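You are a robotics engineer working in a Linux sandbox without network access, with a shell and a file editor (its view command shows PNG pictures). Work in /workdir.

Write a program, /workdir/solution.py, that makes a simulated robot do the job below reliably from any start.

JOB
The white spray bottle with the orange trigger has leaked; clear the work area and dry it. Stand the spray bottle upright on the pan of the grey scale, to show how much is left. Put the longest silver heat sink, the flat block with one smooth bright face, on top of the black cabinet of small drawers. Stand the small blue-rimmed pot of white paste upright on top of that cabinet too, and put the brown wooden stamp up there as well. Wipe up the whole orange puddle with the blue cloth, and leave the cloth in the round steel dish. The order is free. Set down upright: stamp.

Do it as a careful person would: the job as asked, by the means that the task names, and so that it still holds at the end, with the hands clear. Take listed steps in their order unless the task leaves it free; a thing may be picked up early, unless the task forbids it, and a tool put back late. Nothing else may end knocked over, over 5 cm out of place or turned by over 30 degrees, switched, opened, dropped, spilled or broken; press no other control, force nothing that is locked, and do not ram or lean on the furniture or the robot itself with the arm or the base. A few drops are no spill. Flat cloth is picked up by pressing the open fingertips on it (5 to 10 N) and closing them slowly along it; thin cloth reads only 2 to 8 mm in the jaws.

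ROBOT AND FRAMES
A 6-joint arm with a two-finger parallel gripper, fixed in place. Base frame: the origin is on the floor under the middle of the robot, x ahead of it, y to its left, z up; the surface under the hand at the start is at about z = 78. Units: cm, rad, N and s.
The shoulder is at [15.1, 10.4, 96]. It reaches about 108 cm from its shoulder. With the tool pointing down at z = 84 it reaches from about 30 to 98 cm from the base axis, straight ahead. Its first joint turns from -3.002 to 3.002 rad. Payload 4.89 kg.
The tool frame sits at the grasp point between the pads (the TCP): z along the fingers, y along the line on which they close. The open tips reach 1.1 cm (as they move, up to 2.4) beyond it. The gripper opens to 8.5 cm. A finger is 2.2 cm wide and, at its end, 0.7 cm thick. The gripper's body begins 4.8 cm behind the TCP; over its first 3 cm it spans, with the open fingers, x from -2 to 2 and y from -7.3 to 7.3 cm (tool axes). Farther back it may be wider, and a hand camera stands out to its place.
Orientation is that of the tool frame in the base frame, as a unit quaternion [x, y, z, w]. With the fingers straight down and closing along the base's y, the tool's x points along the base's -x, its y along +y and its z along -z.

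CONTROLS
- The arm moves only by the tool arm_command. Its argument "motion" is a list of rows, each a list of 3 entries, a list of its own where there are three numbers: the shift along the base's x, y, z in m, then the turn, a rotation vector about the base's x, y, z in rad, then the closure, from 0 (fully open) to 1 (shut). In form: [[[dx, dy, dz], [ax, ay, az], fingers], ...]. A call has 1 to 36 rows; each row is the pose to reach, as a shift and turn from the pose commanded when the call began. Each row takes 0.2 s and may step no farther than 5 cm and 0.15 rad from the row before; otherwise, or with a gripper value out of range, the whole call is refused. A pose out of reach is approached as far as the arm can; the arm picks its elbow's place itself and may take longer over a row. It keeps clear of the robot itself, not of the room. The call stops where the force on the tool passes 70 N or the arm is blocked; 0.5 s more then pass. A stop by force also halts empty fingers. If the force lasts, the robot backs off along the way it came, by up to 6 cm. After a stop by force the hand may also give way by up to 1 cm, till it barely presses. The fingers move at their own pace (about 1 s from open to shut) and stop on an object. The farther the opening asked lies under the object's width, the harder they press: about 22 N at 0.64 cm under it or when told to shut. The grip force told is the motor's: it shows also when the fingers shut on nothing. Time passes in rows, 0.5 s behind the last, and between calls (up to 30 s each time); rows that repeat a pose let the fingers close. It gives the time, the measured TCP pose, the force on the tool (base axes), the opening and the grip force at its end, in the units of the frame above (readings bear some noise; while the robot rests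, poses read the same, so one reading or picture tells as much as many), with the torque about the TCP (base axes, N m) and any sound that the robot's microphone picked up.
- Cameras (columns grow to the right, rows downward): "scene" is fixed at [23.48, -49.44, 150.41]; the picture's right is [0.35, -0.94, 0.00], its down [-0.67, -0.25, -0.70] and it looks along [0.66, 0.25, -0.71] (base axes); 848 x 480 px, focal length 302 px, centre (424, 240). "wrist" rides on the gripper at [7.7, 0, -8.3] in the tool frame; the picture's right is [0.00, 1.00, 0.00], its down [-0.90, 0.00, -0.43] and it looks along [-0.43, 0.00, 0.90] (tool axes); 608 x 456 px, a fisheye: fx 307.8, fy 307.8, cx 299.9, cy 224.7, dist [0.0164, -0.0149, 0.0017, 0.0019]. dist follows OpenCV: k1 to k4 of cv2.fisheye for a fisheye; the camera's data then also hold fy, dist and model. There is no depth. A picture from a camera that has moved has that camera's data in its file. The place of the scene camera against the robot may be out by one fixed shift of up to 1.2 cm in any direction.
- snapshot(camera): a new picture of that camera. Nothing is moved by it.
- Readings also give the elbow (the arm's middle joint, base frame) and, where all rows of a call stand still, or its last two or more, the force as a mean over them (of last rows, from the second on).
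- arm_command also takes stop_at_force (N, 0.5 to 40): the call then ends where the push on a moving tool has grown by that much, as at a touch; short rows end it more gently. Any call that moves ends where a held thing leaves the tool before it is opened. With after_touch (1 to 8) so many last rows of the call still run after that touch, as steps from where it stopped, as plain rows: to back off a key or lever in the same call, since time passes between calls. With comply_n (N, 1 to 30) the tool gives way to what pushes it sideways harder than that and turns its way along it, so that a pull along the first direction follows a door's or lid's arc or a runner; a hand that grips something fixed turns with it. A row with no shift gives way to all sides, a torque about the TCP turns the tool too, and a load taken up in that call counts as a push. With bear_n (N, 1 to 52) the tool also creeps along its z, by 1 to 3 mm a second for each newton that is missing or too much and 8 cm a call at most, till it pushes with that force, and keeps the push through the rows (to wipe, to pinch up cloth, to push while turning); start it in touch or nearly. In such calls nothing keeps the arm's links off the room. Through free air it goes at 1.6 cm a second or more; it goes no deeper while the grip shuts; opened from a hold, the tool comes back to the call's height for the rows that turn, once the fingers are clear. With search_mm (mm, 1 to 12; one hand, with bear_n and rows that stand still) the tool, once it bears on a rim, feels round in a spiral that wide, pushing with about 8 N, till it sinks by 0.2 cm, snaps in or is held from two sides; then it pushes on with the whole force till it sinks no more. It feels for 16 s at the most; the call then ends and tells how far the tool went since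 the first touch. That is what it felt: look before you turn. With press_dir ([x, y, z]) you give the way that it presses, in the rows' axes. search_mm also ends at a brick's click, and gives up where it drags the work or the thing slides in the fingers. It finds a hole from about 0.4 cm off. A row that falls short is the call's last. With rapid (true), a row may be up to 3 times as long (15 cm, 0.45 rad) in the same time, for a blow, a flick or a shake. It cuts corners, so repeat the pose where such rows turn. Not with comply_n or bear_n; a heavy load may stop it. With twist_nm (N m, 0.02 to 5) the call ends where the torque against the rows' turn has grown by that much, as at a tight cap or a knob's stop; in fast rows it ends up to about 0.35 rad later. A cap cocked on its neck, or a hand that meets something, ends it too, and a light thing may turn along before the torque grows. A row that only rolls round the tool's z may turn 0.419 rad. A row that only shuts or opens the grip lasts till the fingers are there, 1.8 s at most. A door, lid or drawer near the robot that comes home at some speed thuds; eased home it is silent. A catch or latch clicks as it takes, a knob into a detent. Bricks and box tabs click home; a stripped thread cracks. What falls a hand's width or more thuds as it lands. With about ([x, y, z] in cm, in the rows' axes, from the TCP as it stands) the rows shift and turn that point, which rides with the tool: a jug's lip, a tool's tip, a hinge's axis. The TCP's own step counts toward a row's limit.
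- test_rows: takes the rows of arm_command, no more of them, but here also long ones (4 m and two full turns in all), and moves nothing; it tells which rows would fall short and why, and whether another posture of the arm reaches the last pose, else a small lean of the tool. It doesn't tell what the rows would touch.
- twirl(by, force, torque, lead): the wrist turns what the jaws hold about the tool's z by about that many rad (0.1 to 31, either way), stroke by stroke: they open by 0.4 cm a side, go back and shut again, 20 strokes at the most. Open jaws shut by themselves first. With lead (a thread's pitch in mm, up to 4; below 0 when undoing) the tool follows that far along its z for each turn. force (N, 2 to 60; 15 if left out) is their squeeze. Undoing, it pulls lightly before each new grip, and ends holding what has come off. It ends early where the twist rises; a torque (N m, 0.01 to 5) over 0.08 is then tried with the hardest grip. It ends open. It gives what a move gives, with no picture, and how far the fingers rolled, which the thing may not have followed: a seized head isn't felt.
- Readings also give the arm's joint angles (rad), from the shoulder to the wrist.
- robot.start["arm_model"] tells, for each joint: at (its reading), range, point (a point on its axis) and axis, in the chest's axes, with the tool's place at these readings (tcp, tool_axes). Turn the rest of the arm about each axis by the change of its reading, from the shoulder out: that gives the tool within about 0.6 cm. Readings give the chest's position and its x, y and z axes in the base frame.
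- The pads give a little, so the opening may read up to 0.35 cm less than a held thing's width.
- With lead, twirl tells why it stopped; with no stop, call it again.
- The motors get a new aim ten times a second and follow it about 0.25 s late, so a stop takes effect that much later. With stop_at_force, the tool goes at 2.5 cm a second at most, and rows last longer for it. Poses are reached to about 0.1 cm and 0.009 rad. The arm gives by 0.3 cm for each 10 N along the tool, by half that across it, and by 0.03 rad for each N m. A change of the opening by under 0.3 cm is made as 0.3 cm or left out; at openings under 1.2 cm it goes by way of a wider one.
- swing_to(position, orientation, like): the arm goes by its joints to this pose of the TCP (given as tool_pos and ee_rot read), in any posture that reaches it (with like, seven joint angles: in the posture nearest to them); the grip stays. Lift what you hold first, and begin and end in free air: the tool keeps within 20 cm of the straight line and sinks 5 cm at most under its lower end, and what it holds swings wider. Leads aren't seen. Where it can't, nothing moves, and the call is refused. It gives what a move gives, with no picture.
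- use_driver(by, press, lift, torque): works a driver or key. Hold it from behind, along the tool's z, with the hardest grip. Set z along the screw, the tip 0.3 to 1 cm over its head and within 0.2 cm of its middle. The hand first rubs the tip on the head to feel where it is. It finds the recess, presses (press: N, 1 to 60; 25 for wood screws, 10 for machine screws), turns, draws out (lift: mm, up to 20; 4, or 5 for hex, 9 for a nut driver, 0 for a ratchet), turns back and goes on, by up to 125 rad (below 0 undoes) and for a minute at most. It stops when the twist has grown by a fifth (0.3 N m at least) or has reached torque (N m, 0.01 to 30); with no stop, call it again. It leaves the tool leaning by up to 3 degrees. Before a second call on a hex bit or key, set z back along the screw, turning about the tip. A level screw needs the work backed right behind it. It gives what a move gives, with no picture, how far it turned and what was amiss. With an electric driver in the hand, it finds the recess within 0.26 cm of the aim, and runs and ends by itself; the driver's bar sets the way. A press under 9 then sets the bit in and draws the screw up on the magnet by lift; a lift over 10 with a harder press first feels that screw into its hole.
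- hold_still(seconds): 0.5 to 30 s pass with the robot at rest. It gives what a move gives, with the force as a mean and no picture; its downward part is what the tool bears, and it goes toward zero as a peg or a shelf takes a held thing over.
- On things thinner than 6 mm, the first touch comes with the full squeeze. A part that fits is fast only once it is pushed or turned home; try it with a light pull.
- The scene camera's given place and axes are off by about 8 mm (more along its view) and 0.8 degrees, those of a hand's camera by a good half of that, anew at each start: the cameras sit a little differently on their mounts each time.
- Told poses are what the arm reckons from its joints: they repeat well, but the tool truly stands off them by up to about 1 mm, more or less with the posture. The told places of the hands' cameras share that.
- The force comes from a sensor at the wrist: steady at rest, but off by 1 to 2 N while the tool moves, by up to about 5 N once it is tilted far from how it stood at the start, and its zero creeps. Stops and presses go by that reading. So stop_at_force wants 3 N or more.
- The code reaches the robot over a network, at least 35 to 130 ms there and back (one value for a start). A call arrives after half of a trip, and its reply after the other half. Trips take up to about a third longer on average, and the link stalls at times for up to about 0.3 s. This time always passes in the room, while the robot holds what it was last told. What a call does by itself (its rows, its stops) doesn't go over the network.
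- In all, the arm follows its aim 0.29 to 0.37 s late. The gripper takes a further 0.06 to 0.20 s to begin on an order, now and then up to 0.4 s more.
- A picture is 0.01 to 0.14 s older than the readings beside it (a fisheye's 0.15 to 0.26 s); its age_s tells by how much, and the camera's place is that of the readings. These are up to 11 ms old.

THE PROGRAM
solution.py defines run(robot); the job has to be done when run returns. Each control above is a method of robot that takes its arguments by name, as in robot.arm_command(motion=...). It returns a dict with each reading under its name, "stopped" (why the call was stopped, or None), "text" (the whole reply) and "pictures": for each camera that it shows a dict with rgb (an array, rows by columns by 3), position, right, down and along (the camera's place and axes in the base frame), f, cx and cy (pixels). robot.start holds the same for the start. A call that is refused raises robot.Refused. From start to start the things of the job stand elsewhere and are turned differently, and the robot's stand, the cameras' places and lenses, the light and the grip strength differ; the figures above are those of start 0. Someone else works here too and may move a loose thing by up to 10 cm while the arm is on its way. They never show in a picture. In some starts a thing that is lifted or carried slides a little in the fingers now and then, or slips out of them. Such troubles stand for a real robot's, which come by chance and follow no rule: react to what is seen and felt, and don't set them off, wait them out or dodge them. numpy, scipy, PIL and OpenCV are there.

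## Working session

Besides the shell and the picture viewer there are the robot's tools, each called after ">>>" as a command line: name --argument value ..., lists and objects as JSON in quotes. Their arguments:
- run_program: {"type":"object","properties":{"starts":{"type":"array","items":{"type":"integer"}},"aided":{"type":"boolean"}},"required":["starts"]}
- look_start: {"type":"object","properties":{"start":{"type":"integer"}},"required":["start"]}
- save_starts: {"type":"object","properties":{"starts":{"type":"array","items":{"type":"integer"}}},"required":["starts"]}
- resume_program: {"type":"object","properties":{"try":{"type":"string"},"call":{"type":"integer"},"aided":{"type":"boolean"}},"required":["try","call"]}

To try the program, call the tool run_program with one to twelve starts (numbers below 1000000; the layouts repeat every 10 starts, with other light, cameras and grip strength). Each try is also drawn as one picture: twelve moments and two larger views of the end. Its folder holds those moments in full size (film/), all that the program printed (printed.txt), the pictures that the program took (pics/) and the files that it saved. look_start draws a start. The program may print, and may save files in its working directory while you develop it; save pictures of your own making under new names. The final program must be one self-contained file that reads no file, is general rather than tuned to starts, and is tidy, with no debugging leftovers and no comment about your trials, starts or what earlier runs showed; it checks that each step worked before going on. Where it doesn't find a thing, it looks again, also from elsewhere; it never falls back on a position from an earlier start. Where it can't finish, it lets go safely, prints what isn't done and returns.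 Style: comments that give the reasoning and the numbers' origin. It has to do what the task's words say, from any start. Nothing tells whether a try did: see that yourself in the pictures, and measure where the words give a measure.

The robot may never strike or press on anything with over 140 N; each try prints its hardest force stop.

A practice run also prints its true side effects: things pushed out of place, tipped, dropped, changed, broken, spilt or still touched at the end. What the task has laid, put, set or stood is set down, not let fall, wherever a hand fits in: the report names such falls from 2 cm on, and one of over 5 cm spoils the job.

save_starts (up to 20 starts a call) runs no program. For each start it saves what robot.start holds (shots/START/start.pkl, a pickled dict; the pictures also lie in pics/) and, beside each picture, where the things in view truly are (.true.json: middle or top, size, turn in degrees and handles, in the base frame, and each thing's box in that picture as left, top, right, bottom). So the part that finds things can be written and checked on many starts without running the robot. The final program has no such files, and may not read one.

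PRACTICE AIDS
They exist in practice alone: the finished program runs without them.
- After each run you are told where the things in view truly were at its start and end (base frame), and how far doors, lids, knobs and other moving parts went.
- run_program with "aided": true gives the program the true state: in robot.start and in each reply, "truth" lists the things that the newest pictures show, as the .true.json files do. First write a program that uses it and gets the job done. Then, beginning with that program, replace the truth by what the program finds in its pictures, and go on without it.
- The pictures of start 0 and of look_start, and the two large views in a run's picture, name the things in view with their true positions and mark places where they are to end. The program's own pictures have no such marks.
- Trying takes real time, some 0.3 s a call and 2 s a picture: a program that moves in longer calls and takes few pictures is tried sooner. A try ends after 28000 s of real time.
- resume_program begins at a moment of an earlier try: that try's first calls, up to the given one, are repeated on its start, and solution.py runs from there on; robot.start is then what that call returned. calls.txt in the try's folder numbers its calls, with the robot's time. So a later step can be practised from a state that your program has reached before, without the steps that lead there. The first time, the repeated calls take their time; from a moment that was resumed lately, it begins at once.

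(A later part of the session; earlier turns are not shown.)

View /workdir/runs/021_start49/film.png

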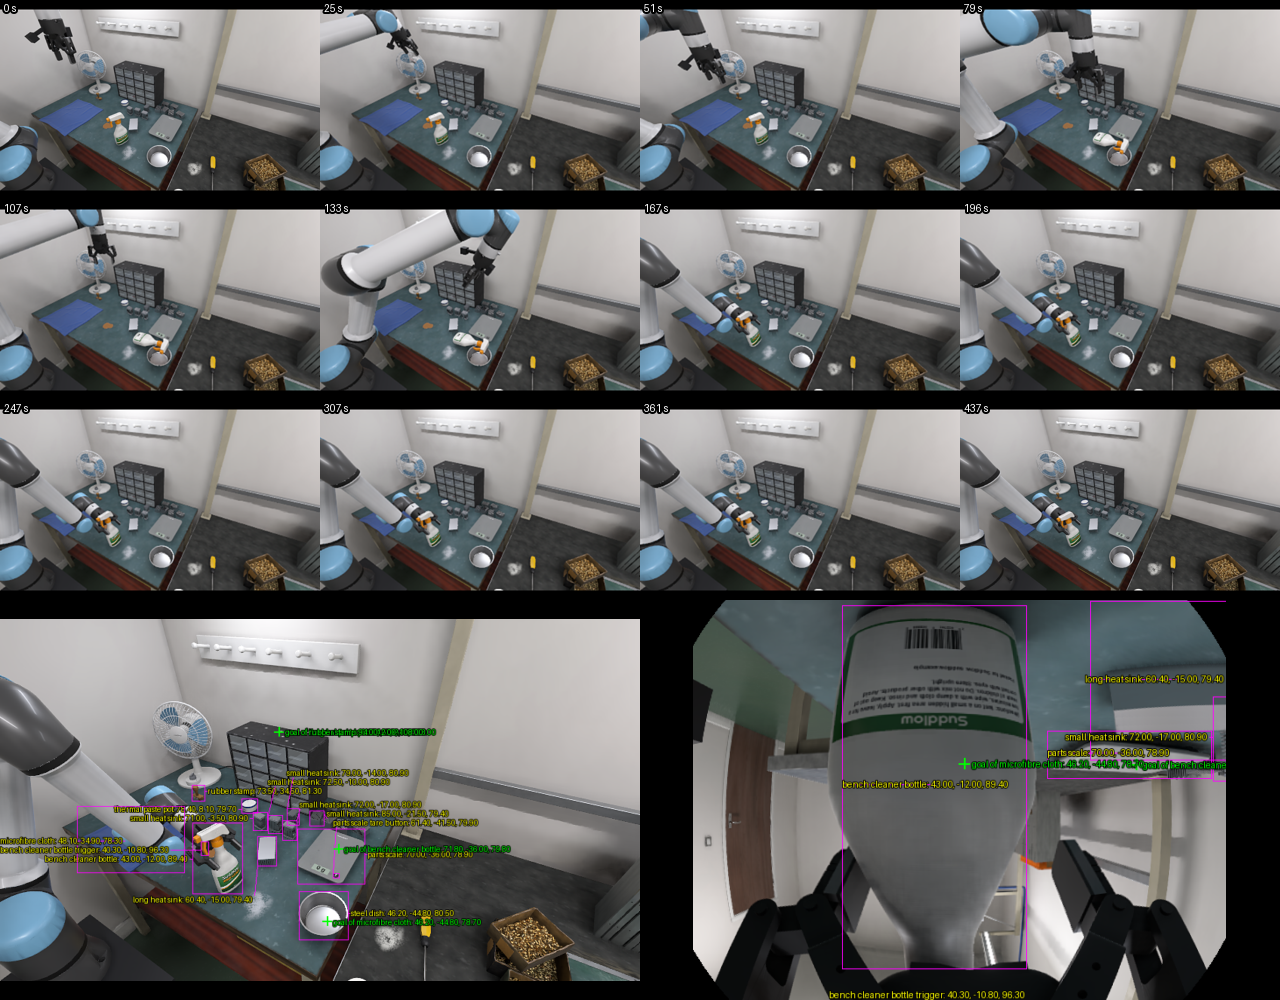

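```bash
cd /workdir && ls && wc -l src/*.py && cat src/head.py src/arm.py
```

```text
__pycache__
build.sh
dev.py
dishv.py
drops.py
dump.py
e1.py
e2.py
e3.py
e30.py
e31.py
e32.py
e33.py
ed.py
edit.py
ev.py
geo.py
lib0.py
lifts.py
mkexp.py
mont.py
pack.py
pics
rel.py
rp.py
runs
sec.py
shots
slips.py
solution.py
src
src_v1
start0
stats.py
t1.py
t10.py
t11.py
t2.py
t20.py
t21.py
t22.py
t23.py
t24.py
t25.py
t26.py
t27.py
t28.py
t3.py
t4.py
t5.py
t6.py
t7.py
t8.py
t9.py
v
   71 src/aided.py
  223 src/arm.py
   54 src/calib.py
  201 src/cloth.py
   42 src/devwrap.py
   22 src/exp1.py
   66 src/exp2.py
   27 src/exp3.py
    8 src/exp4.py
   43 src/exp5.py
   63 src/head.py
   14 src/head0.py
  260 src/job.py
   29 src/main.py
   17 src/main_cloth.py
   11 src/main_rigid.py
  261 src/scene.py
   42 src/stress.py
  412 src/vision.py
 1866 total
"""Clears and dries the bench after the spray bottle has leaked.

The wrist camera surveys the bench, and each thing is found by matching a simple solid model of
it to the pictures' colours. The bottle goes onto the scale; the heat sink, the pot and the stamp
go onto the cabinet. The cloth is gathered into a wad, wipes up the puddle and is left in the dish.

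Units are cm, N and degrees, in the base frame.
"""
import copy
import itertools
import math
from dataclasses import dataclass, replace
from typing import NamedTuple

import cv2
import numpy as np
from scipy import ndimage
from scipy.optimize import least_squares
from scipy.spatial.distance import cdist
from scipy.spatial.transform import Rotation

# From the description of the robot and its place.
BENCH_Z = 78.0
FULL_GAP = 8.5
EMPTY_GAP = 0.15        # shut jaws read 0; even thin cloth keeps them 0.2 cm apart
MAX_ROWS = 36
ROW_TURN = 7.5          # a row may turn by 0.15 rad, which is 8.6 degrees

HIGH = BENCH_Z + 45     # the TCP's height for travel: the fingertips clear the 41 cm fan
HUB = np.array([55.0, 0.0, HIGH])       # the middle of the arm's reach, where any heading is possible
BENCH_RED, BENCH_BLUE = -0.21, 0.02     # the teal bench's log(R/G) and log(B/G) in neutral light


class Failed(Exception):
    """A step that can't be finished; the message says why."""


class Lost(Exception):
    """What was held has slipped out of the fingers."""


class Missed(Exception):
    """The fingers have met something else than what they were to take."""


def wrap(degrees):
    return (degrees + 180) % 360 - 180


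def turn_z(degrees):
    c, s = math.cos(math.radians(degrees)), math.sin(math.radians(degrees))
    return np.array([[c, -s, 0], [s, c, 0], [0, 0, 1]])


def turn_y(degrees):
    c, s = math.cos(math.radians(degrees)), math.sin(math.radians(degrees))
    return np.array([[c, 0, s], [0, 1, 0], [-s, 0, c]])


def level_distance(a, b):
    return math.hypot(a[0] - b[0], a[1] - b[1])


# --------------------------------------------------------------------------------------
# The arm
# --------------------------------------------------------------------------------------
class Pose(NamedTuple):
    """A pose of the TCP whose jaws close along a level line.

    yaw is the heading in degrees (0: jaws along the base's y, camera toward the robot). It is
    not wrapped, because it stands for the last joint's winding. lean, in degrees, swings the
    fingers from straight down toward that heading.
    """
    p: np.ndarray
    yaw: float = 0.0
    lean: float = 0.0

    @property
    def rot(self):
        """The tool's axes as columns."""
        return turn_z(self.yaw) @ turn_y(-self.lean) @ np.diag([-1.0, 1.0, -1.0])

    def shifted(self, x=0.0, y=0.0, z=0.0):
        return self._replace(p=self.p + (x, y, z))

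    def at_height(self, z):
        return self.shifted(z=z - self.p[2])

    def backed(self, distance):
        """The pose drawn back along the fingers."""
        return self._replace(p=self.p - distance * self.rot[:, 2])

    def toward(self, other, share):
        return Pose(*(a + (b - a) * share for a, b in zip(self, other)))


def pose(x, y, z, yaw=0.0, lean=0.0):
    return Pose(np.array([x, y, z], float), yaw, lean)


def tip_reach(gap):
    """How far the fingertips pass the TCP: 1.1 cm wide open, 2.4 cm shut, on their links' arc."""
    return 2.4 - 1.3 * (gap / FULL_GAP) ** 3


class Kinematics:
    """Closed-form posture (elbow up, wrist down) of the arm that robot.start describes."""

    def __init__(self, start):
        model = start["arm_model"]
        point = np.array(model["point"]) + start["chest position"]
        axis = np.array(model["axis"])
        tcp = np.array(model["tcp"]) + start["chest position"]
        side = axis[1]

        def in_plane(v):
            return np.linalg.norm(v - (v @ side) * side)

        self.base = point[0]
        self.upper = in_plane(point[3] - point[1])
        self.fore = in_plane(point[4] - point[3])
        self.offset = (point[5] - point[0]) @ side
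        self.wrist = abs((point[6] - point[5]) @ axis[5])
        self.hand = (tcp - point[5]) @ axis[6]
        self.roll_limit = np.degrees(model["range"][6][1])
        self.elbow_range = model["range"][3]

    def links(self, at):
        """Balls (x, y, z, radius) along the wrist and forearm, or None if `at` is out of reach."""
        tool_x, _, tool_z = at.rot.T
        wrist2 = at.p - self.hand * tool_z
        dx, dy = (wrist2 - self.base)[:2]
        radius = math.hypot(dx, dy)
        if radius < self.offset + 8:
            return None
        swing = math.atan2(dy, dx) - math.asin(self.offset / radius)
        out = np.array([math.cos(swing), math.sin(swing), 0.0])
        side = np.array([-out[1], out[0], 0.0])
        bend = np.cross(side, tool_z)
        if np.linalg.norm(bend) < 0.4:                      # near the wrist's singular line
            return None
        bend /= np.linalg.norm(bend)
        roll = math.degrees(math.atan2(np.cross(bend, tool_x) @ tool_z, bend @ tool_x))
        plain = math.degrees(swing) - at.yaw                # the roll if the hand were upright
        if abs(plain + wrap(roll - plain)) > self.roll_limit - 4:
            return None
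        wrist1 = wrist2 + self.wrist * bend
        span = wrist1 - self.offset * side - self.base
        length = np.linalg.norm(span)
        cosine = (length ** 2 - self.upper ** 2 - self.fore ** 2) / (2 * self.upper * self.fore)
        if not math.cos(self.elbow_range[1] - 0.1) < cosine < math.cos(self.elbow_range[0] + 0.25):
            return None
        rise = math.atan2(span[2], span @ out) + math.acos(
            (self.upper ** 2 + length ** 2 - self.fore ** 2) / (2 * self.upper * length))
        elbow = self.base + self.upper * (math.cos(rise) * out + [0, 0, math.sin(rise)])
        end = self.base + span
        # The hand has to stay off the arm's own column, shoulder and upper arm (radius 6 to 7.5).
        own = [self.base + (0, 0, h) for h in (-16, -8, 0)]
        own += [self.base + self.offset * side + (elbow - self.base) * s for s in np.linspace(0, 1, 7)]
        hand = [wrist1, wrist2, at.backed(16).p, at.backed(6).p, at.p + 8.4 * tool_x - 11 * tool_z]
        if cdist(own, hand).min() < 13.0:
            return None
        centres = [wrist2, wrist2 - 3 * tool_z, wrist1, wrist1 + 3 * bend, end, end - 3 * side]
        centres += [end + (elbow - end) * s for s in (0.2, 0.4, 0.6)]
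        return np.column_stack([centres, np.full(len(centres), 4.6)])

    def reaches(self, at):
        return self.links(at) is not None


def hand_balls(at, gap):
    """Balls (x, y, z, radius) that cover the fingers, the gripper's body and its two boxes."""
    half, tip = gap / 2, tip_reach(gap)
    balls = [(0, 0, -z, 4.0) for z in (11, 14, 17, 20)]
    balls += [(0, 0, -7, 2.6), (8.4, 0, -11, 3.0), (-4, 0, -11.5, 2.2)]
    for s in (-1, 1):
        balls += [(x, s * (half + 0.4), z, 0.6) for x in (-0.6, 0.6) for z in (tip - 0.6, tip - 2.0)]
        balls += [(0, s * (half + 1.2), tip - 4.3, 1.5), (0, s * (3.2 + 0.55 * half), -5.8, 2.0)]
    balls = np.array(balls, float)
    balls[:, :3] = at.p + balls[:, :3] @ at.rot.T
    return balls


class Arm:
    """Moves by arm_command and keeps the newest readings."""

    def __init__(self, robot):
        self.robot = robot
        self.kinematics = Kinematics(robot.start)
        self.reading = robot.start
        self.closure = 0.0
        self.holding = False

    @property
    def pose(self):
        joints = self.reading["joint angles"]
        wound = math.degrees(joints[0] - joints[6])
        _, tool_y, tool_z = Rotation.from_quat(self.reading["ee_rot"]).as_matrix().T
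        yaw = wound + wrap(math.degrees(math.atan2(-tool_y[0], tool_y[1])) - wound)
        lean = math.degrees(math.atan2(tool_z @ turn_z(yaw)[:, 0], -tool_z[2]))
        return Pose(np.array(self.reading["tool_pos"], float), yaw, lean)

    @property
    def gap(self):
        return self.reading["finger_gap"]

    def command(self, rows, **options):
        self.reading = self.robot.arm_command(motion=rows, **options)
        stopped = self.reading["stopped"]
        if self.holding and ("left the tool" in (stopped or "") or self.gap < EMPTY_GAP):
            self.holding = False
            raise Lost
        return stopped

    def _turn_to(self, at):
        return (Rotation.from_matrix(at.rot) * Rotation.from_quat(self.reading["ee_rot"]).inv()).as_rotvec()

    def move(self, *targets, step=4.0, **options):
        """Goes through the targets in rows of `step` cm at most; returns why it stopped early."""
        askew = self._turn_to(self.pose)        # left over from a stop, or from a pose out of reach
        if np.linalg.norm(askew) > 0.017:
            count = math.ceil(np.linalg.norm(askew) / math.radians(ROW_TURN))
            self.command([[[0, 0, 0], (askew * (k + 1) / count).tolist(), self.closure] for k in range(count)])
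        poses, last = [], self.pose
        for target in targets:
            turn = math.hypot(target.yaw - last.yaw, target.lean - last.lean)
            count = math.ceil(max(np.linalg.norm(target.p - last.p) / step, turn / ROW_TURN) - 0.01)
            poses += [last.toward(target, (k + 1) / count) for k in range(count)]
            last = target
        for first in range(0, len(poses), MAX_ROWS):
            here = self.pose.p
            stopped = self.command([[((at.p - here) / 100).tolist(), self._turn_to(at).tolist(), self.closure]
                                    for at in poses[first:first + MAX_ROWS]], **options)
            if stopped:
                return stopped
        return None

    def raised(self, at, z=HIGH):
        """The pose lifted to the height z, or as far toward it as the arm reaches."""
        while z > at.p[2] and not self.kinematics.reaches(at.at_height(z)):
            z -= 1.0
        return at.at_height(max(z, at.p[2]))

    def reaches_between(self, start, end):
        return all(self.kinematics.reaches(start.toward(end, share)) for share in np.linspace(0.1, 0.9, 9))

    def travel(self, target, z=HIGH, by=()):
        """Rises to the height z, crosses there and comes down on the target.

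        `by` lists places (x, y) to pass, the best first; the first one within reach is taken.
        """
        start, end = self.raised(self.pose, z), self.raised(target, z)
        middle = start.toward(end, 0.5)
        for place in [*by, middle.p[:2], HUB[:2]]:
            via = middle._replace(p=np.append(place, middle.p[2]))
            if self.reaches_between(start, via) and self.reaches_between(via, end):
                break
        stopped = self.move(start, via, end, target)
        if stopped:
            raise Failed(f"the arm was {stopped}")

    def set_gap(self, gap):
        closure, self.holding = 1 - gap / FULL_GAP, False
        if closure != self.closure:
            self.closure = closure
            self.command([[[0, 0, 0], [0, 0, 0], closure]])

    def grip(self, closures=(1.0,), **options):
        """Shuts the jaws, by way of these closures."""
        self.closure = 1.0
        self.command([[[0, 0, 0], [0, 0, 0], closure] for closure in closures], **options)
        self.holding = self.gap > EMPTY_GAP

    def settle(self):
        """Lets the arm come to rest: a fisheye picture is up to 0.26 s older than its readings."""
        self.reading = self.robot.hold_still(seconds=0.5)

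    def let_go_safely(self):
        """Lowers whatever is held until something bears it, opens and draws back."""
        if self.holding:
            self.holding = False
            self.move(self.pose.at_height(BENCH_Z + 2.5), step=0.5, stop_at_force=4)
        self.set_gap(FULL_GAP)
        self.move(self.pose.backed(5), self.raised(self.pose.backed(5)))
```

```bash
cd /workdir && cat src/job.py
```

```text
# --------------------------------------------------------------------------------------
# Moving the solid things
# --------------------------------------------------------------------------------------
class Goal(NamedTuple):
    base: Shape             # what the thing is put on
    spots: tuple            # places on that, in its own axes, in the order of preference


# The pan's middle is 1.8 cm behind the scale's. Spots 13 cm apart leave room for the open fingers.
GOALS = {
    BOTTLE: Goal(SCALE, ((1.8, 0),)),
    POT: Goal(CABINET, ((-0.5, -13), (-0.5, 0), (-0.5, 13))),
    STAMP: Goal(CABINET, ((-0.5, 13), (-0.5, 0), (-0.5, -13))),
    SINK: Goal(CABINET, ((0, 0), (0, -13), (0, 13))),
}


class Grip(NamedTuple):
    """How a shape is taken."""
    hold: tuple             # the point between the pads, in the shape's axes
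    width: float            # of the shape between the jaws
    every: float            # the jaws fit at every so many degrees round it
    leans: tuple            # of the hand, in the order of preference
    turn: float = 0         # about the jaws' line, to bring a fallen shape up

    @property
    def opening(self):
        """1.5 cm to either side cover the error of its place; wider jaws would meet its neighbours sooner."""
        return min(self.width + 3.0, FULL_GAP)

    def fingers(self, at):
        """Where the two open fingers are at this pose."""
        return at.p + np.outer((-0.5, 0.5), self.opening * at.rot[:, 1])


# The bottle hangs from its head, behind the trigger. What goes on the cabinet is held with a lean:
# an upright hand would hardly reach there, and the wrist would meet the hooks on the wall.
# A fallen thing is brought up by swinging the hand from its lean over to the other side. Near the
# bench that can end at -66 degrees, or with the camera underneath at 50 (60 for the tall bottle).
LEANS = (22, 28, 35)
GRIPS = {
    BOTTLE: Grip((-0.6, 0, 21.2), 2.4, 180, (0, 12, -12)),
    POT: Grip((0, 0, 1.7), 6.3, 15, LEANS),
    STAMP: Grip((0, 0, 5.5), 2.4, 15, LEANS),
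    SINK: Grip((0, 0, 1.4), 5.8, 180, LEANS),
    BOTTLE_LEFT: Grip((-3.5, 0, 2.6), 8.0, 360, (-30,), 91),
    BOTTLE_RIGHT: Grip((-3.5, 0, 2.6), 8.0, 360, (-30,), 91),
    STAMP_FLAT: Grip((2.5, 0, 1.3), 2.4, 360, (28, -40), 90),
    STAMP_ON_EDGE: Grip((2.5, 0, 1.4), 2.4, 360, (40, -52), 106),
    POT_ON_SIDE: Grip((0.4, 0, 3.2), 6.3, 360, (28, -45), 90),
    POT_UPSIDE_DOWN: Grip((0, 0, 1.7), 6.3, 45, (28, -45), 90),
    SINK_ON_SIDE: Grip((0, 0, 3.8), 2.8, 180, (28, -40), 90),
    SINK_ON_END: Grip((0.2, 0, 7.5), 5.8, 360, (28, -45), 90),
    SINK_UPSIDE_DOWN: Grip((0, 0, 1.4), 5.8, 180, (28, -40), 90),
}
STANDOFF = 9.0      # the hand lines up this far back along its fingers
TRIES = 12
MISSES = 3


def setback(height, lean, width):
    """How far back from a hold at this height the TCP stays, for the pads' corners to clear the support by 0.4 cm."""
    cos, sin = math.cos(math.radians(lean)), abs(math.sin(math.radians(lean)))
    return max(0.0, tip_reach(width) + (0.4 + 1.1 * sin - height) / cos)


class Mover:
    """Takes a solid thing to its goal, looking before every touch and after every release."""

    def __init__(self, scene, shape):
        self.scene, self.arm = scene, scene.arm
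        self.shape, self.goal = shape, GOALS[shape]
        self.task = f"the {shape.name} onto the {self.goal.base.name}"
        self.missed = []        # the grasps that met something else, or shut on the wrong width

    def arrived(self, thing):
        """Whether the thing stands on its goal, with its middle well inside the edges."""
        base = self.scene.things[self.goal.base.name]
        x, y, z = (thing.p - base.p) @ turn_z(base.yaw)
        if thing.shape is not self.shape or z < 1:
            return False
        if base.shape is SCALE:         # the pan is 14 cm square, the bottle's foot up to 8 cm wide
            return math.hypot(x - self.goal.spots[0][0], y) < 3.0
        return abs(x) < 4.0 and abs(y) < 16.0

    def run(self):
        """Returns whether the thing had to be moved."""
        scene, name = self.scene, self.shape.name
        if self.goal.base.name not in scene.things:
            scene.find(self.goal.base)
        thing, fell, misses = scene.find(self.shape), False, 0
        for attempt in range(TRIES + 1):
            if self.arrived(thing) and not fell:        # what fell onto its goal hasn't been set down yet
                return attempt > 0
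            if attempt == TRIES or misses == MISSES:
                raise Failed(f"{attempt} attempts didn't get it there")
            try:
                step = self.deliver if thing.shape is self.shape else self.bring_up
                thing, fell = step(thing, Obstacles(scene, thing)), False
            except (Lost, Missed) as trouble:
                self.arm.set_gap(FULL_GAP)
                if isinstance(trouble, Lost):
                    scene.things[name], fell = thing._replace(p=np.append(self.arm.pose.p[:2], thing.p[2])), True
                else:
                    misses += 1
                scene.look_over()
                scene.seek(self.shape, scene.views)
                thing = None
            thing = thing or scene.find(self.shape)

    def way_in(self, grasp):
        """The poses by which the hand comes to a grasp, from there outward."""
        ready = grasp.backed(STANDOFF)
        return [grasp, grasp.backed(3)] + [ready.toward(self.arm.raised(ready), share) for share in (0, 0.25, 0.5, 1)]

    def grasps(self, thing, obstacles, lean, back, first):
        """(cost, pose) for each heading at which the jaws fit, counted from `first`."""
        grip = GRIPS[thing.shape]
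        for yaw in np.arange(first % grip.every - 360, 360, grip.every):
            grasp = Pose(thing.world(grip.hold), yaw, lean).backed(back)
            if self.arm.kinematics.reaches(grasp):
                # Fingers that come down within 2 cm of where they missed before are likely to miss again.
                again = sum(cdist(grip.fingers(grasp), grip.fingers(missed)).min(1).max() < 2 for missed in self.missed)
                yield obstacles.crowding(self.way_in(grasp), gap=grip.opening) + abs(yaw) / 200 + 5 * again, grasp

    def deliver(self, thing, obstacles):
        """Carries the upright thing to its goal; returns it as seen there, or None if it has to be found anew."""
        arm, scene, grip = self.arm, self.scene, GRIPS[thing.shape]
        options = [(cost + abs(lean - grip.leans[0]) / 10, grasp) for lean in grip.leans for cost, grasp in
                   self.grasps(thing, obstacles, lean, setback(grip.hold[2], lean, grip.width), thing.yaw)]
        grasp = self.pick(thing, cheapest(options), obstacles)
        if not grasp:
            return None
        down, placed = self.target(grasp)
        over = down.shifted(z=7)
        carry = max(over.p[2], grasp.p[2] + 10)     # 10 cm under its foot clear the dish and the small parts
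        arm.travel(over, carry, obstacles.places_to_pass(arm.pose.p, over.p))
        if self.goal.base is SCALE:                 # the scale is loose, too
            view = scene.look()
            view.hide(placed.points + (0, 0, 7))
            scene.confirm(scene.things[SCALE.name], [view]) or scene.seek(SCALE, [view])
            down, placed = self.target(grasp)
            arm.move(down.shifted(z=7))
        scene.things[self.shape.name] = placed
        self.set_down(down)
        return scene.confirm(placed, [scene.look()])

    def target(self, grasp):
        """The hand's pose, and the thing, once it stands on the first free spot of its goal."""
        base, thing = self.scene.things[self.goal.base.name], self.scene.things[self.shape.name]
        others = [other.p for other in self.scene.things.values() if other is not thing and other.p[2] > base.top - 1]
        spot = max((base.world((x, y, base.top - base.p[2])) for x, y in self.goal.spots),
                   key=lambda spot: min([10.0] + [level_distance(spot, other) for other in others]))
        turn = (base.yaw if base.shape is CABINET else 0.0) - grasp.yaw
        down = Pose(spot + turn_z(turn) @ (grasp.p - thing.p), grasp.yaw + turn, grasp.lean)
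        return down, Thing(self.shape, spot, thing.yaw + turn)

    def swings(self, thing, obstacles, lean, turn):
        """The two best grasps at this lean for turning a fallen thing by `turn`.

        Each comes with its cost, and with the hand's pose after the turn, over the origin.
        """
        grip = GRIPS[thing.shape]
        after = lean - math.copysign(turn, lean)
        height = -((thing.points - thing.world(grip.hold)) @ turn_z(thing.yaw) @ turn_y(turn))[:, 2].min()
        back = max(setback(grip.hold[2], lean, grip.width), setback(height, after, grip.width))
        # The shape's +x goes up. So the hand heads that way if it swings forward, else the other way.
        firsts = [thing.yaw + 180 * (lean > 0)] if turn else [thing.yaw, thing.yaw + 180]
        grasps = [option for first in firsts for option in self.grasps(thing, obstacles, lean, back, first)]
        return [(cost, grasp, pose(0, 0, height, 0, after).backed(back))
                for cost, grasp in sorted(grasps, key=lambda option: option[0])[:2] if cost < math.inf]

    def bring_up(self, thing, obstacles):
        """Turns a fallen thing up by a quarter turn and sets it on the open bench.

        Where it lies too close to something for that, it is first laid there the right way round.
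        """
        grip = GRIPS[thing.shape]
        place = obstacles.open_place((thing.p + HUB) / 2, 9, shun=("orange", "cloth"))

        def next_cost(yaw):
            laid = Thing(thing.shape, place - turn_z(yaw) @ (grip.hold[0], 0, 0), yaw)
            return min([12] + [4 + swing[0] for lean in grip.leans
                               for swing in self.swings(laid, obstacles, lean, grip.turn)])

        options, headings = [], range(-180, 181, 30)
        later = [next_cost(yaw) for yaw in headings]
        for lean, turn in [(lean, grip.turn) for lean in grip.leans] + [(lean, 0) for lean in (0, 25, -25, 45)]:
            for cost, grasp, turned in self.swings(thing, obstacles, lean, turn):
                load = np.column_stack([(thing.points[::5] - grasp.p) @ grasp.rot, np.zeros(len(thing.points[::5]))])
                carry = max(grasp.p[2], BENCH_Z + turned.p[2]) + 12
                for yaw in headings:
                    down = Pose(place + turn_z(yaw) @ turned.p, yaw, turned.lean)
                    start, end = grasp.backed(5).at_height(carry), down.at_height(carry)
                    away = down.backed(STANDOFF)
                    total = (cost + obstacles.crowding([start.toward(end, k / 6) for k in range(7)], load, grip.width)
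                             + obstacles.crowding([down, away, away.shifted(z=12)]) + abs(yaw - grasp.yaw) / 200)
                    if not turn:
                        total += np.interp(wrap(thing.yaw + yaw - grasp.yaw), headings, later)
                    options.append((total, (grasp, down, carry)))
        grasp, down, carry = cheapest(options)
        if self.pick(thing, grasp, obstacles):
            self.arm.travel(down.shifted(z=7), carry)
            self.scene.things[self.shape.name] = Thing(self.shape, place)
            self.set_down(down)

    def pick(self, thing, grasp, obstacles):
        """Lifts the thing off its support; returns the grasp, or None if it isn't as expected."""
        arm, scene, grip = self.arm, self.scene, GRIPS[thing.shape]
        # Someone may move it while the hand is on its way, so look from above and again from close by.
        arm.travel(self.way_in(grasp)[-1])
        for near in (False, True):
            ready = grasp.backed(STANDOFF)
            if near:
                tight = obstacles.crowding(self.way_in(grasp)[2:]) > obstacles.TOUCH - 1.5      # under 0.5 cm
                if arm.move(ready, **(dict(step=0.5, stop_at_force=10) if tight else {})):
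                    self.miss(grasp, arm.pose.shifted(z=3))
            seen = scene.confirm(thing, [scene.look()], -0.3)       # it has been told apart; this is about its place
            turn = wrap(2 * (seen.yaw - thing.yaw)) / 2 if seen else 0
            if not seen or level_distance(seen.p, thing.p) > 1.5 or abs(turn) > 15:
                return None
            thing, grasp = seen, Pose(seen.p + turn_z(turn) @ (grasp.p - thing.p), grasp.yaw + turn, grasp.lean)
        arm.set_gap(grip.opening)
        if arm.move(grasp.backed(5), grasp, step=0.5, stop_at_force=10) and arm.pose.p[2] > grasp.p[2] + 0.4:
            self.miss(grasp, ready)
        arm.grip()
        if abs(arm.gap - grip.width) > 0.7:
            arm.set_gap(grip.opening)
            self.miss(grasp, ready)
        # Close to the cabinet the drawers' handles overhang the thing: draw it out from under them.
        clear, cabinet = grasp.shifted(z=0.5), scene.things[CABINET.name]
        x, y, z = ((thing.points - cabinet.p) @ turn_z(cabinet.yaw)).T
        if z.min() < 1 and abs(y).min() < 20 and x.max() < -7:
            clear = clear._replace(p=clear.p - max(0.0, x.max() + 11) * turn_z(cabinet.yaw)[:, 0])
        arm.move(grasp.shifted(z=0.5), clear, clear.backed(5), step=1)
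        return grasp

    def miss(self, grasp, retreat):
        self.missed.append(grasp)
        self.arm.move(retreat, step=2)
        raise Missed

    def set_down(self, down):
        """Lowers the held thing till its support takes it (it may have slid in the fingers) and lets go."""
        arm = self.arm
        if not (arm.move(down.shifted(z=2.5), step=1, stop_at_force=4)
                or arm.move(down.shifted(z=-1.5), step=0.12, stop_at_force=5)):
            raise Failed("nothing is there to bear it")
        arm.set_gap(FULL_GAP)
        arm.move(arm.pose.backed(STANDOFF), step=2)


def cheapest(options):
    """The choice with the least cost among (cost, choice) pairs."""
    cost, choice = min(options, key=lambda option: option[0], default=(math.inf, None))
    if cost == math.inf:
        raise Failed("it is out of reach")
    return choice
```

```bash
cd /workdir && cat src/scene.py src/main.py src/stress.py src/devwrap.py
```

```text
# --------------------------------------------------------------------------------------
# What is where
# --------------------------------------------------------------------------------------
# Two rows across the arm's reach; then a look ahead, at what stands by the wall, and a look back.
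SURVEY = [pose(42, -32, HIGH), pose(42, 0, HIGH), pose(42, 30, HIGH),
          pose(62, 28, HIGH, 0, -5), pose(62, 0, HIGH, 0, -5), pose(62, -28, HIGH, 0, -5),
          pose(62, -12, HIGH + 3, 0, 22), pose(62, 12, HIGH + 3, 0, 22), pose(60, 0, HIGH, -150)]
# Other places and headings, for what the first pictures didn't show.
SECOND_SURVEY = [pose(55, -22, HIGH, -90), pose(52, 8, HIGH, -90, 10), pose(52, 30, HIGH, 60),
                 pose(55, 0, HIGH, 70), pose(48, -15, HIGH, 0, 12), pose(66, 15, HIGH, 0, 12)]
REACH = box((15, 115), (-65, 80), (0,))


class Scene:
    """Takes the pictures and keeps what they have shown."""

    def __init__(self, arm):
        self.arm = arm
        self.camera = Camera(arm.robot.start["pictures"]["wrist"])
        self.views = []         # all that were taken with an empty hand
        self.things = {}
        self.bench = REACH      # the corners of the bench's top
        self.untouched = {}     # for each thing's name, the first views with that thing hidden
        self.puddle = np.zeros((0, 2))      # the places (x, y) that are wet
        self.spill = None                   # the puddle's middle, as it was first seen

    def look(self, at=None, z=HIGH):
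        if at is not None:
            self.arm.travel(at, z)
        self.arm.settle()
        picture = self.arm.robot.snapshot(camera="wrist")["pictures"]["wrist"]
        view = View(self.camera, picture, self.arm.reading)
        if self.arm.holding:        # the cloth hides what is behind it
            view.free &= 1 - cv2.dilate(view.colour["cloth"], np.ones((11, 11), np.uint8))
        else:
            self.views.append(view)
        return view

    def vantage(self, place, side=0.0):
        """A pose high over the bench from which the camera faces this place, seen from `side` cm to its left."""
        best = np.array([place[0] - 9, place[1] + side, HIGH])
        for share in np.linspace(0, 1, 21):
            p = best + share * (HUB - best)
            # The camera sits 8 cm before and above the TCP and looks 25 degrees ahead of the fingers.
            ahead = math.degrees(math.atan2(place[0] - p[0] + 8, HIGH + 8 - place[2]))
            at = Pose(p, 0.0, float(np.clip(ahead - 25, -15, 12)))
            if self.arm.kinematics.reaches(at):
                break
        return at

    def look_at(self, place, spread=10.0):
        """Two views of a place, from either side."""
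        sides = sorted((-spread, spread), key=lambda side: abs(place[1] + side - self.arm.pose.p[1]))
        return [self.look(self.vantage(place, side)) for side in sides]

    def survey(self):
        """Calibrates the camera, finds the bench and notes whatever the first pictures show."""
        for poses in (SURVEY, SECOND_SURVEY):
            for at in poses:
                self.look(at)
            grid = Grid(REACH, 1.0)
            teal = ndimage.binary_opening(grid.share(self.views, "teal", BENCH_Z)[0] > 0.7, iterations=2)
            if teal.any():
                # Things on the bench cut it into pieces; gaps of up to 16 cm are bridged.
                teal &= largest_patch(ndimage.binary_dilation(teal, iterations=8))
                self.bench = cv2.boxPoints(cv2.minAreaRect(grid.xy[teal].astype(np.float32)))
                if calibrate(self.camera, self.views, Grid(self.bench, 0.2)) >= 100:
                    break
        else:
            raise Failed("the pictures don't agree on the bench")
        for shape in (CABINET, SCALE, DISH, BOTTLE, SINK, POT, STAMP):
            self.seek(shape, self.views)
        self.puddle = self.wet_places(self.views)
        self.find(CABINET)      # from afar its black top is hard to tell from its shadow
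        self.untouched = {name: [view.without(thing) for view in self.views] for name, thing in self.things.items()}

    def look_over(self):
        """Replaces all views by a new survey, for when things may have been pushed."""
        self.views = []
        for at in SURVEY:
            self.look(at)

    def wet_places(self, views):
        """The places (x, y) round the spill where these views agree that the bench is orange."""
        grid = Grid(self.bench, 0.25)
        share, seen = grid.share(views, "orange", BENCH_Z)
        wet = ndimage.binary_opening((share > 0.6) & (seen >= 1))
        for thing in self.things.values():      # the stamp and the trigger have that colour, too
            wet &= ~grid.covered(thing.points, 1.5)
        if self.spill is None:
            patch = largest_patch(wet)
            if patch.sum() * grid.cell ** 2 < 5:        # a few drops are no spill
                return np.zeros((0, 2))
            self.spill = np.append(grid.xy[patch].mean(0), BENCH_Z)
        return grid.xy[wet & (np.linalg.norm(grid.xy - self.spill[:2], axis=2) < 10)]

    def seek(self, shape, views):
        """Searches these views for the thing, wherever it could be; notes it if it is there."""
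        # Once the hand has been at work, the thing may have fallen over, also half off the bench.
        forms = [shape] + [form for form in FALLEN if form.name == shape.name and form.name in self.untouched]
        grid = Grid(widened(self.bench, 6 if len(forms) > 1 else 0), 0.5)
        supports = [(grid, BENCH_Z)]
        for other in self.things.values():
            if other.shape.name != shape.name:
                grid.inside &= ~grid.covered(other.points)
                if shape in GOALS and other.shape in (GOALS[shape].base, SCALE):
                    supports.append((Grid(other.points, 0.5), other.top))
        if shape is STAMP and len(self.puddle):
            grid.inside &= ~grid.covered(self.puddle, 3.0)
        found = [thing for form in forms for support in supports for thing in search(form, views, *support)]
        last = self.things.get(shape.name)
        if last:
            found.append(settled(last, views))
        found = [thing for thing in found if thing.merit >= 0 and (shape not in GOALS or self.credible(thing, views))]
        if not found:
            return None
        # Of two good matches, the one nearer to the last place is the likelier.
        return self.note(max(found, key=lambda thing: thing.merit - level_distance(thing.p, (last or thing).p) / 100))

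    def credible(self, thing, views):
        """Whether a match is seen whole, and isn't something that has stood there all along."""
        if max(match(thing, view)[1] for view in views) < 0.85:
            return False
        if thing.shape in (SINK, SINK_UPSIDE_DOWN, SINK_ON_END) and not fins_agree(thing, views):
            return False
        before = best_views(thing, self.untouched.get(thing.shape.name, []), 4)
        return scored(thing, before).score < 0.75 * thing.score

    def confirm(self, thing, views, least=0.0):
        """The thing as these views show it close to its expected place, or None if its merit is under `least`."""
        thing = settled(thing, views)
        P('  confirm', thing.shape.name, round(thing.score, 2), '' if thing.merit >= least else 'REJECTED')
        return self.note(thing) if thing.merit >= least else None

    def note(self, thing):
        period = thing.shape.period or 360
        self.things[thing.shape.name] = thing._replace(yaw=(thing.yaw + period / 2) % period - period / 2)
        return self.things[thing.shape.name]

    def find(self, shape):
        """Where the thing is now: looks where it was last seen, then over the whole bench."""
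        last, views, thing = self.things.get(shape.name), [], None
        if last:
            views = self.look_at(last.p + (0, 0, last.shape.mark[1][2]))
            thing = self.seek(shape, views)
        for poses in (SURVEY[:8], SECOND_SURVEY):
            if not thing:
                views += [self.look(at) for at in poses]
                thing = self.seek(shape, views)
        if not thing:
            self.things.pop(shape.name, None)
            raise Failed(f"the {shape.name} can't be found")
        if thing.shape is not shape:    # it takes views from well aside to tell which way round it lies
            thing = self.seek(shape, views[-2:] + self.look_at(thing.p, 20)) or thing
        return thing


class Obstacles:
    """How far any point is from what the hand must not touch while it goes for the target.

    A cell over the bench counts as taken unless some picture shows the bench, the cloth or the
    puddle right through it. That covers the fan and the small parts, which have no model. Higher
    than 25 cm the pictures overlap too little; what reaches so high is taken to be as tall as the fan.
    """
    CELL = 0.75
    TOUCH = 3.75

    def __init__(self, scene, target=None):
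        self.kinematics, self.cabinet = scene.arm.kinematics, scene.things[CABINET.name]
        self.views = scene.views[:len(SURVEY)] + scene.views[len(SURVEY):][-6:]
        self.grid = grid = Grid(scene.bench, self.CELL)
        self.levels = np.arange(BENCH_Z + 1.2, BENCH_Z + 50, self.CELL)
        taken = self._unseen()
        # Over the things that have a model, the model knows better.
        outlines = [thing.points for thing in scene.things.values()
                    if thing.shape is not CABINET and not (target and thing.shape.name == target.shape.name)]
        outlines.append(self.cabinet.world(box((-8.8, 7.4), (-19.4, 19.4), (30,))))     # with its handles
        for points in outlines + ([target.points] if target else []):
            taken[:, grid.covered(points, 1.2)] = False
        # Nothing floats, but what is over 12 cm tall may overhang its foot by 7 cm.
        standing = ndimage.binary_opening(np.logical_and.accumulate(taken), np.ones((1, 2, 2)))
        tall = standing[self.levels > BENCH_Z + 12][0]
        taken = standing | taken & (ndimage.distance_transform_edt(~tall, self.CELL) < 7)
        for points in outlines:
            taken[self.levels < points[:, 2].max()] |= grid.covered(points)
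        self.bare = grid.inside & ~taken.any(0)
        self.distance = ndimage.distance_transform_edt(~taken, self.CELL) - self.CELL / 2

    def _unseen(self):
        """The cells, level by level, that no picture sees through."""
        seen = self.levels[self.levels < BENCH_Z + 25]
        cells = np.vstack([self.grid.at(z) for z in seen])
        taken = np.ones(cells.shape[:2], bool)
        for view in self.views:
            empty = (view.colour["bench"] | view.colour["cloth"] | view.colour["orange"]) & view.free
            empty = cv2.morphologyEx(empty, cv2.MORPH_OPEN, np.ones((5, 5), np.uint8))
            taken &= view.sample(cells, empty)[0] == 0
        taken = taken.reshape(len(seen), *self.grid.inside.shape)
        taken = taken[np.minimum(np.arange(len(self.levels)), len(seen) - 1)]
        taken[self.levels > BENCH_Z + 41] = False
        taken &= ndimage.binary_erosion(self.grid.inside, iterations=4)
        # Shiny flanks mirror the bench, so low things are filled in down from their tops.
        low = self.levels < BENCH_Z + 7
        taken[low] = np.logical_or.accumulate(taken[low][::-1])[::-1]
        return taken

    def room_to_things(self, balls):
        """For each ball (x, y, z, radius), the room between it and the nearest taken cell."""
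        index = np.column_stack([balls[:, 2] - self.levels[0], balls[:, :2] - self.grid.low]) / self.CELL
        inner = np.clip(index, 0, np.array(self.distance.shape) - 1)
        beyond = np.linalg.norm(index - inner, axis=1) * self.CELL
        return np.hypot(ndimage.map_coordinates(self.distance, inner.T, order=1), beyond) - balls[:, 3]

    def room_to_furniture(self, balls):
        """For each ball, the room between it and the cabinet, the wall or the bench."""
        x, y, z = ((balls[:, :3] - self.cabinet.p) @ turn_z(self.cabinet.yaw)).T
        cabinet = np.linalg.norm(np.maximum([-8.8 - x, abs(y) - 19.4, z - 30], 0), axis=0)
        # The wall is right behind the cabinet. From 26 cm above it, hooks stand out as far as its middle.
        hooks = np.hypot(np.maximum(-x, 0), np.maximum(30 + 26 - z, 0))
        bench = np.where(balls[:, 3] > 1, z, np.inf)        # only the fingertips belong close to it
        return np.min([cabinet, 9 - x, hooks, bench], axis=0) - balls[:, 3]

    def crowding(self, path, load=None, gap=FULL_GAP):
        """A cost of these poses: 0 with 2.5 cm of room all round, and TOUCH with none.

        It is infinite if they are out of reach or run into the furniture. The taken cells are only
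        an outer bound of the things, so they merely cost. `load` holds balls in the tool's axes.
        """
        balls = [self.kinematics.links(at) for at in path]
        if any(links is None for links in balls):
            return math.inf
        balls += [hand_balls(at, gap) for at in path]
        if load is not None:
            balls += [np.column_stack([at.p + load[:, :3] @ at.rot.T, load[:, 3]]) for at in path]
        balls = np.vstack(balls)
        room = self.room_to_furniture(balls)
        if room.min() < -0.3:       # the balls are that much larger than the hand
            return math.inf
        room = np.minimum(room, self.room_to_things(balls))
        return 3 * max(0, 1 - room.min()) + 0.3 * max(0, 2.5 - room.min()) + 0.1 * np.maximum(1 - room, 0).sum()

    def places_to_pass(self, start, end):
        """Places between two points, the best first: a short way with little standing under it."""
        crowded = ndimage.distance_transform_edt(self.bare, self.CELL) < 5

        def cost(place):
            return sum(np.linalg.norm(b - a) * (1 + 4 * self.grid.read(crowded, np.linspace(a, b, 20)).mean())
                       for a, b in ((start[:2], place), (place, end[:2])))

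        return sorted(self.grid.xy[::5, ::5].reshape(-1, 2), key=cost)[:8]

    def open_place(self, near, radius, shun):
        """The place closest to `near` with `radius` of bare bench around it, free of the colours to shun."""
        bare = self.bare.copy()
        for colour in shun:
            bare &= self.grid.share(self.views, colour, BENCH_Z)[0] < 0.4
        lack = np.maximum(radius - ndimage.distance_transform_edt(np.pad(bare, 1), self.CELL)[1:-1, 1:-1], 0)
        cost = 20 * lack + np.linalg.norm(self.grid.xy - near[:2], axis=2)
        return np.append(self.grid.xy.reshape(-1, 2)[cost.argmin()], BENCH_Z)


# --------------------------------------------------------------------------------------
# The job
# --------------------------------------------------------------------------------------
ROUNDS = 3


def run(robot):
    arm = Arm(robot)
    scene = Scene(arm)
    try:
        scene.survey()
    except (Failed, robot.Refused) as error:
        print(f"Nothing is done: {error}")
        return
    # The solid things go first, which clears the bench for the cloth.
    jobs = [Mover(scene, shape) for shape in GOALS] + [Wiper(scene)]
    # Each job looks before it acts, so a round in which none has to act is the final check.
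    for _ in range(ROUNDS):
        acted, undone = False, []
        for job in jobs:
            try:
                acted |= job.run()
            except (Failed, robot.Refused) as error:
                undone.append(f"Not done: {job.task} ({error})")
                P('  FAILED', undone[-1])
                arm.let_go_safely()
        if not acted and not undone:
            break
    print("\n".join(undone) or "The job is done.")
MODE, DROPS = 'path', 2
def run(robot):
    arm = Arm(robot); scene = Scene(arm); scene.survey()
    rng = np.random.default_rng(int(robot.start["pictures"]["wrist"]["rgb"].sum()))
    plain = arm.command; state = dict(left=0, shape=None)
    def command(rows, **options):
        f = sys._getframe(1); names = []
        while f: names.append(f.f_code.co_name); f = f.f_back
        if MODE == 'path' and arm.holding and state['left'] and names[1:3] == ['travel', 'deliver'] and len(rows) > 4:
            state['left'] -= 1
            k = int(rng.integers(1, min(len(rows), 14))); rows = [list(r) for r in rows[:k + 3]]
            for r in rows[k:]: r[2] = max(0, 1 - (arm.gap + 1.5) / 8.5)
            P('  DROP', state['shape'].name, (arm.pose.p + np.array(rows[k][0]) * 100).round(1).tolist())
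            arm.reading = robot.arm_command(motion=rows); arm.holding = False
            raise Lost
        return plain(rows, **options)
    arm.command = command
    def tip(mover):
        thing = scene.find(mover.shape); ob = Obstacles(scene, thing); grip = GRIPS[thing.shape]
        lean = {BOTTLE: 0}.get(thing.shape, 35)
        g = mover.pick(thing, cheapest(list(mover.grasps(thing, ob, lean, setback(grip.hold[2], lean, grip.width), thing.yaw))), ob)
        if not g: return
        place = ob.open_place(np.array([rng.uniform(45, 68), rng.uniform(-15, 30), 78]), 12, ('orange', 'cloth'))
        for _ in range(200):
            to = Pose(place + (0, 0, 24 if thing.shape is BOTTLE else rng.uniform(14, 22)), rng.uniform(-150, 150), rng.uniform(-40, 40) if thing.shape is BOTTLE else rng.uniform(-85, -20))
            if thing.shape is BOTTLE and abs(to.lean) < 22: continue
            if ob.crowding([to, to.shifted(z=10), g.at_height(112).toward(to.at_height(112), .5)]) < .5: break
        arm.travel(to, 112); arm.set_gap(FULL_GAP); P('  DROP', thing.shape.name, to)
        scene.things[thing.shape.name] = thing._replace(p=np.append(arm.pose.p[:2], 78))
    movers = [Mover(scene, shape) for shape in GOALS]; redo = []
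    for again in (0, 1):
      for mover in (list(redo) if again else movers):
        shape = mover.shape; state.update(left=0 if again else DROPS, shape=shape)
        if MODE == 'tip' and not again:
            try: tip(mover)
            except (Lost, Missed): arm.set_gap(FULL_GAP)
            except Failed as error: P('  tip failed', error); arm.let_go_safely()
            scene.look_over(); scene.seek(shape, scene.views)
        try: mover.run()
        except (Failed, robot.Refused) as error:
            P('  FAILED', shape.name, error); print('FAILED', again, shape.name, error); arm.let_go_safely(); redo.append(mover)
    arm.travel(pose(45, 25, HIGH))


# ---- development logging (not part of the final program)
import pickle, traceback, sys
_run = run
def run(robot):
    out = open('log.txt', 'w'); L = []; TRU = {}
    def P(*x): print(*x, file=out, flush=True)
    globals()['P'] = P
    def who():
        f = sys._getframe(2); n = []
        while f:
            if f.f_code.co_name not in ('command', 'move', 'run', '<listcomp>', '<genexpr>', 'look') and f.f_globals is globals(): n.append(f.f_code.co_name)
            f = f.f_back
        return '<'.join(n[:3])
    class R:
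        start = robot.start; Refused = robot.Refused; last = robot.start; n = 0
        def __getattr__(self, k):
            def call(**kw):
                r = getattr(robot, k)(**kw); self.n += 1
                if k == 'snapshot':
                    w = dict(r['pictures']['wrist']); cv2.imwrite(f'w{len(L):03}.png', w.pop('rgb'))
                    L.append(dict(pictures={'wrist': w}, truth=r.get('truth', []), reading={a: self.last[a] for a in ('tool_pos', 'ee_rot', 'finger_gap')}, tag=who(), call=self.n))
                    P(f'#{self.n} view {len(L)-1}', who())
                    if len(L) % 20 == 0: pickle.dump(dict(start=dict(robot.start), views=L), open('log.pkl', 'wb'))
                    for t in r.get('truth', []):
                        if 'centre' in t and t['name'] in TRU and 'small heat' not in t['name'] and 'trigger' not in t['name'] and 'drawer' not in t['name'] and 'resistor' not in t['name'] and np.linalg.norm(np.subtract(t['centre'], TRU[t['name']])) > 0.3: P('  TRUE', t['name'], TRU[t['name']], '->', t['centre'], 'yaw', t.get('yaw'), 'tilt', t.get('tilt'), t.get('top_z', ''))
                        if 'cloth' in t['name'] and 'steel dish' in TRU and np.hypot(*np.subtract(t['centre'], TRU['steel dish'])[:2]) < 12: P('  CLOTH', np.subtract(t['centre'], TRU['steel dish']).round(1), 'top', t['top_z'], [(round(float(np.hypot(*np.subtract(c, TRU['steel dish'])[:2])), 1), c[2]) for c in t['own_corners']])
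                        if 'centre' in t: TRU[t['name']] = t['centre']
                elif 'tool_pos' in r:
                    self.last = r
                    extra = [l for l in r['text'].split('\n') if 'sound' in l or 'hear' in l or 'microph' in l]
                    if k != 'hold_still' or extra: P(f"#{self.n} {r['time_s']:.0f}s", who(), np.round(r['tool_pos'], 1).tolist(), 'Fz', r['force'][2], 'gap', r['finger_gap'], ('STOP ' + r['stopped'][:110]) if r['stopped'] else '', extra or '')
                return r
            return call
    note = Scene.note; NM = {v: k for k, v in globals().items() if isinstance(v, Shape)}
    def _note(self, t):
        r = note(self, t); P('  note', NM[t.shape], t.p.round(1).tolist(), round(t.yaw), round(t.score, 2)); return r
    Scene.note = _note
    try: _run(R())
    except Exception: traceback.print_exc(file=out); traceback.print_exc(); out.flush()
    pickle.dump(dict(start={k: v for k, v in robot.start.items()}, views=L), open('log.pkl', 'wb'))
```

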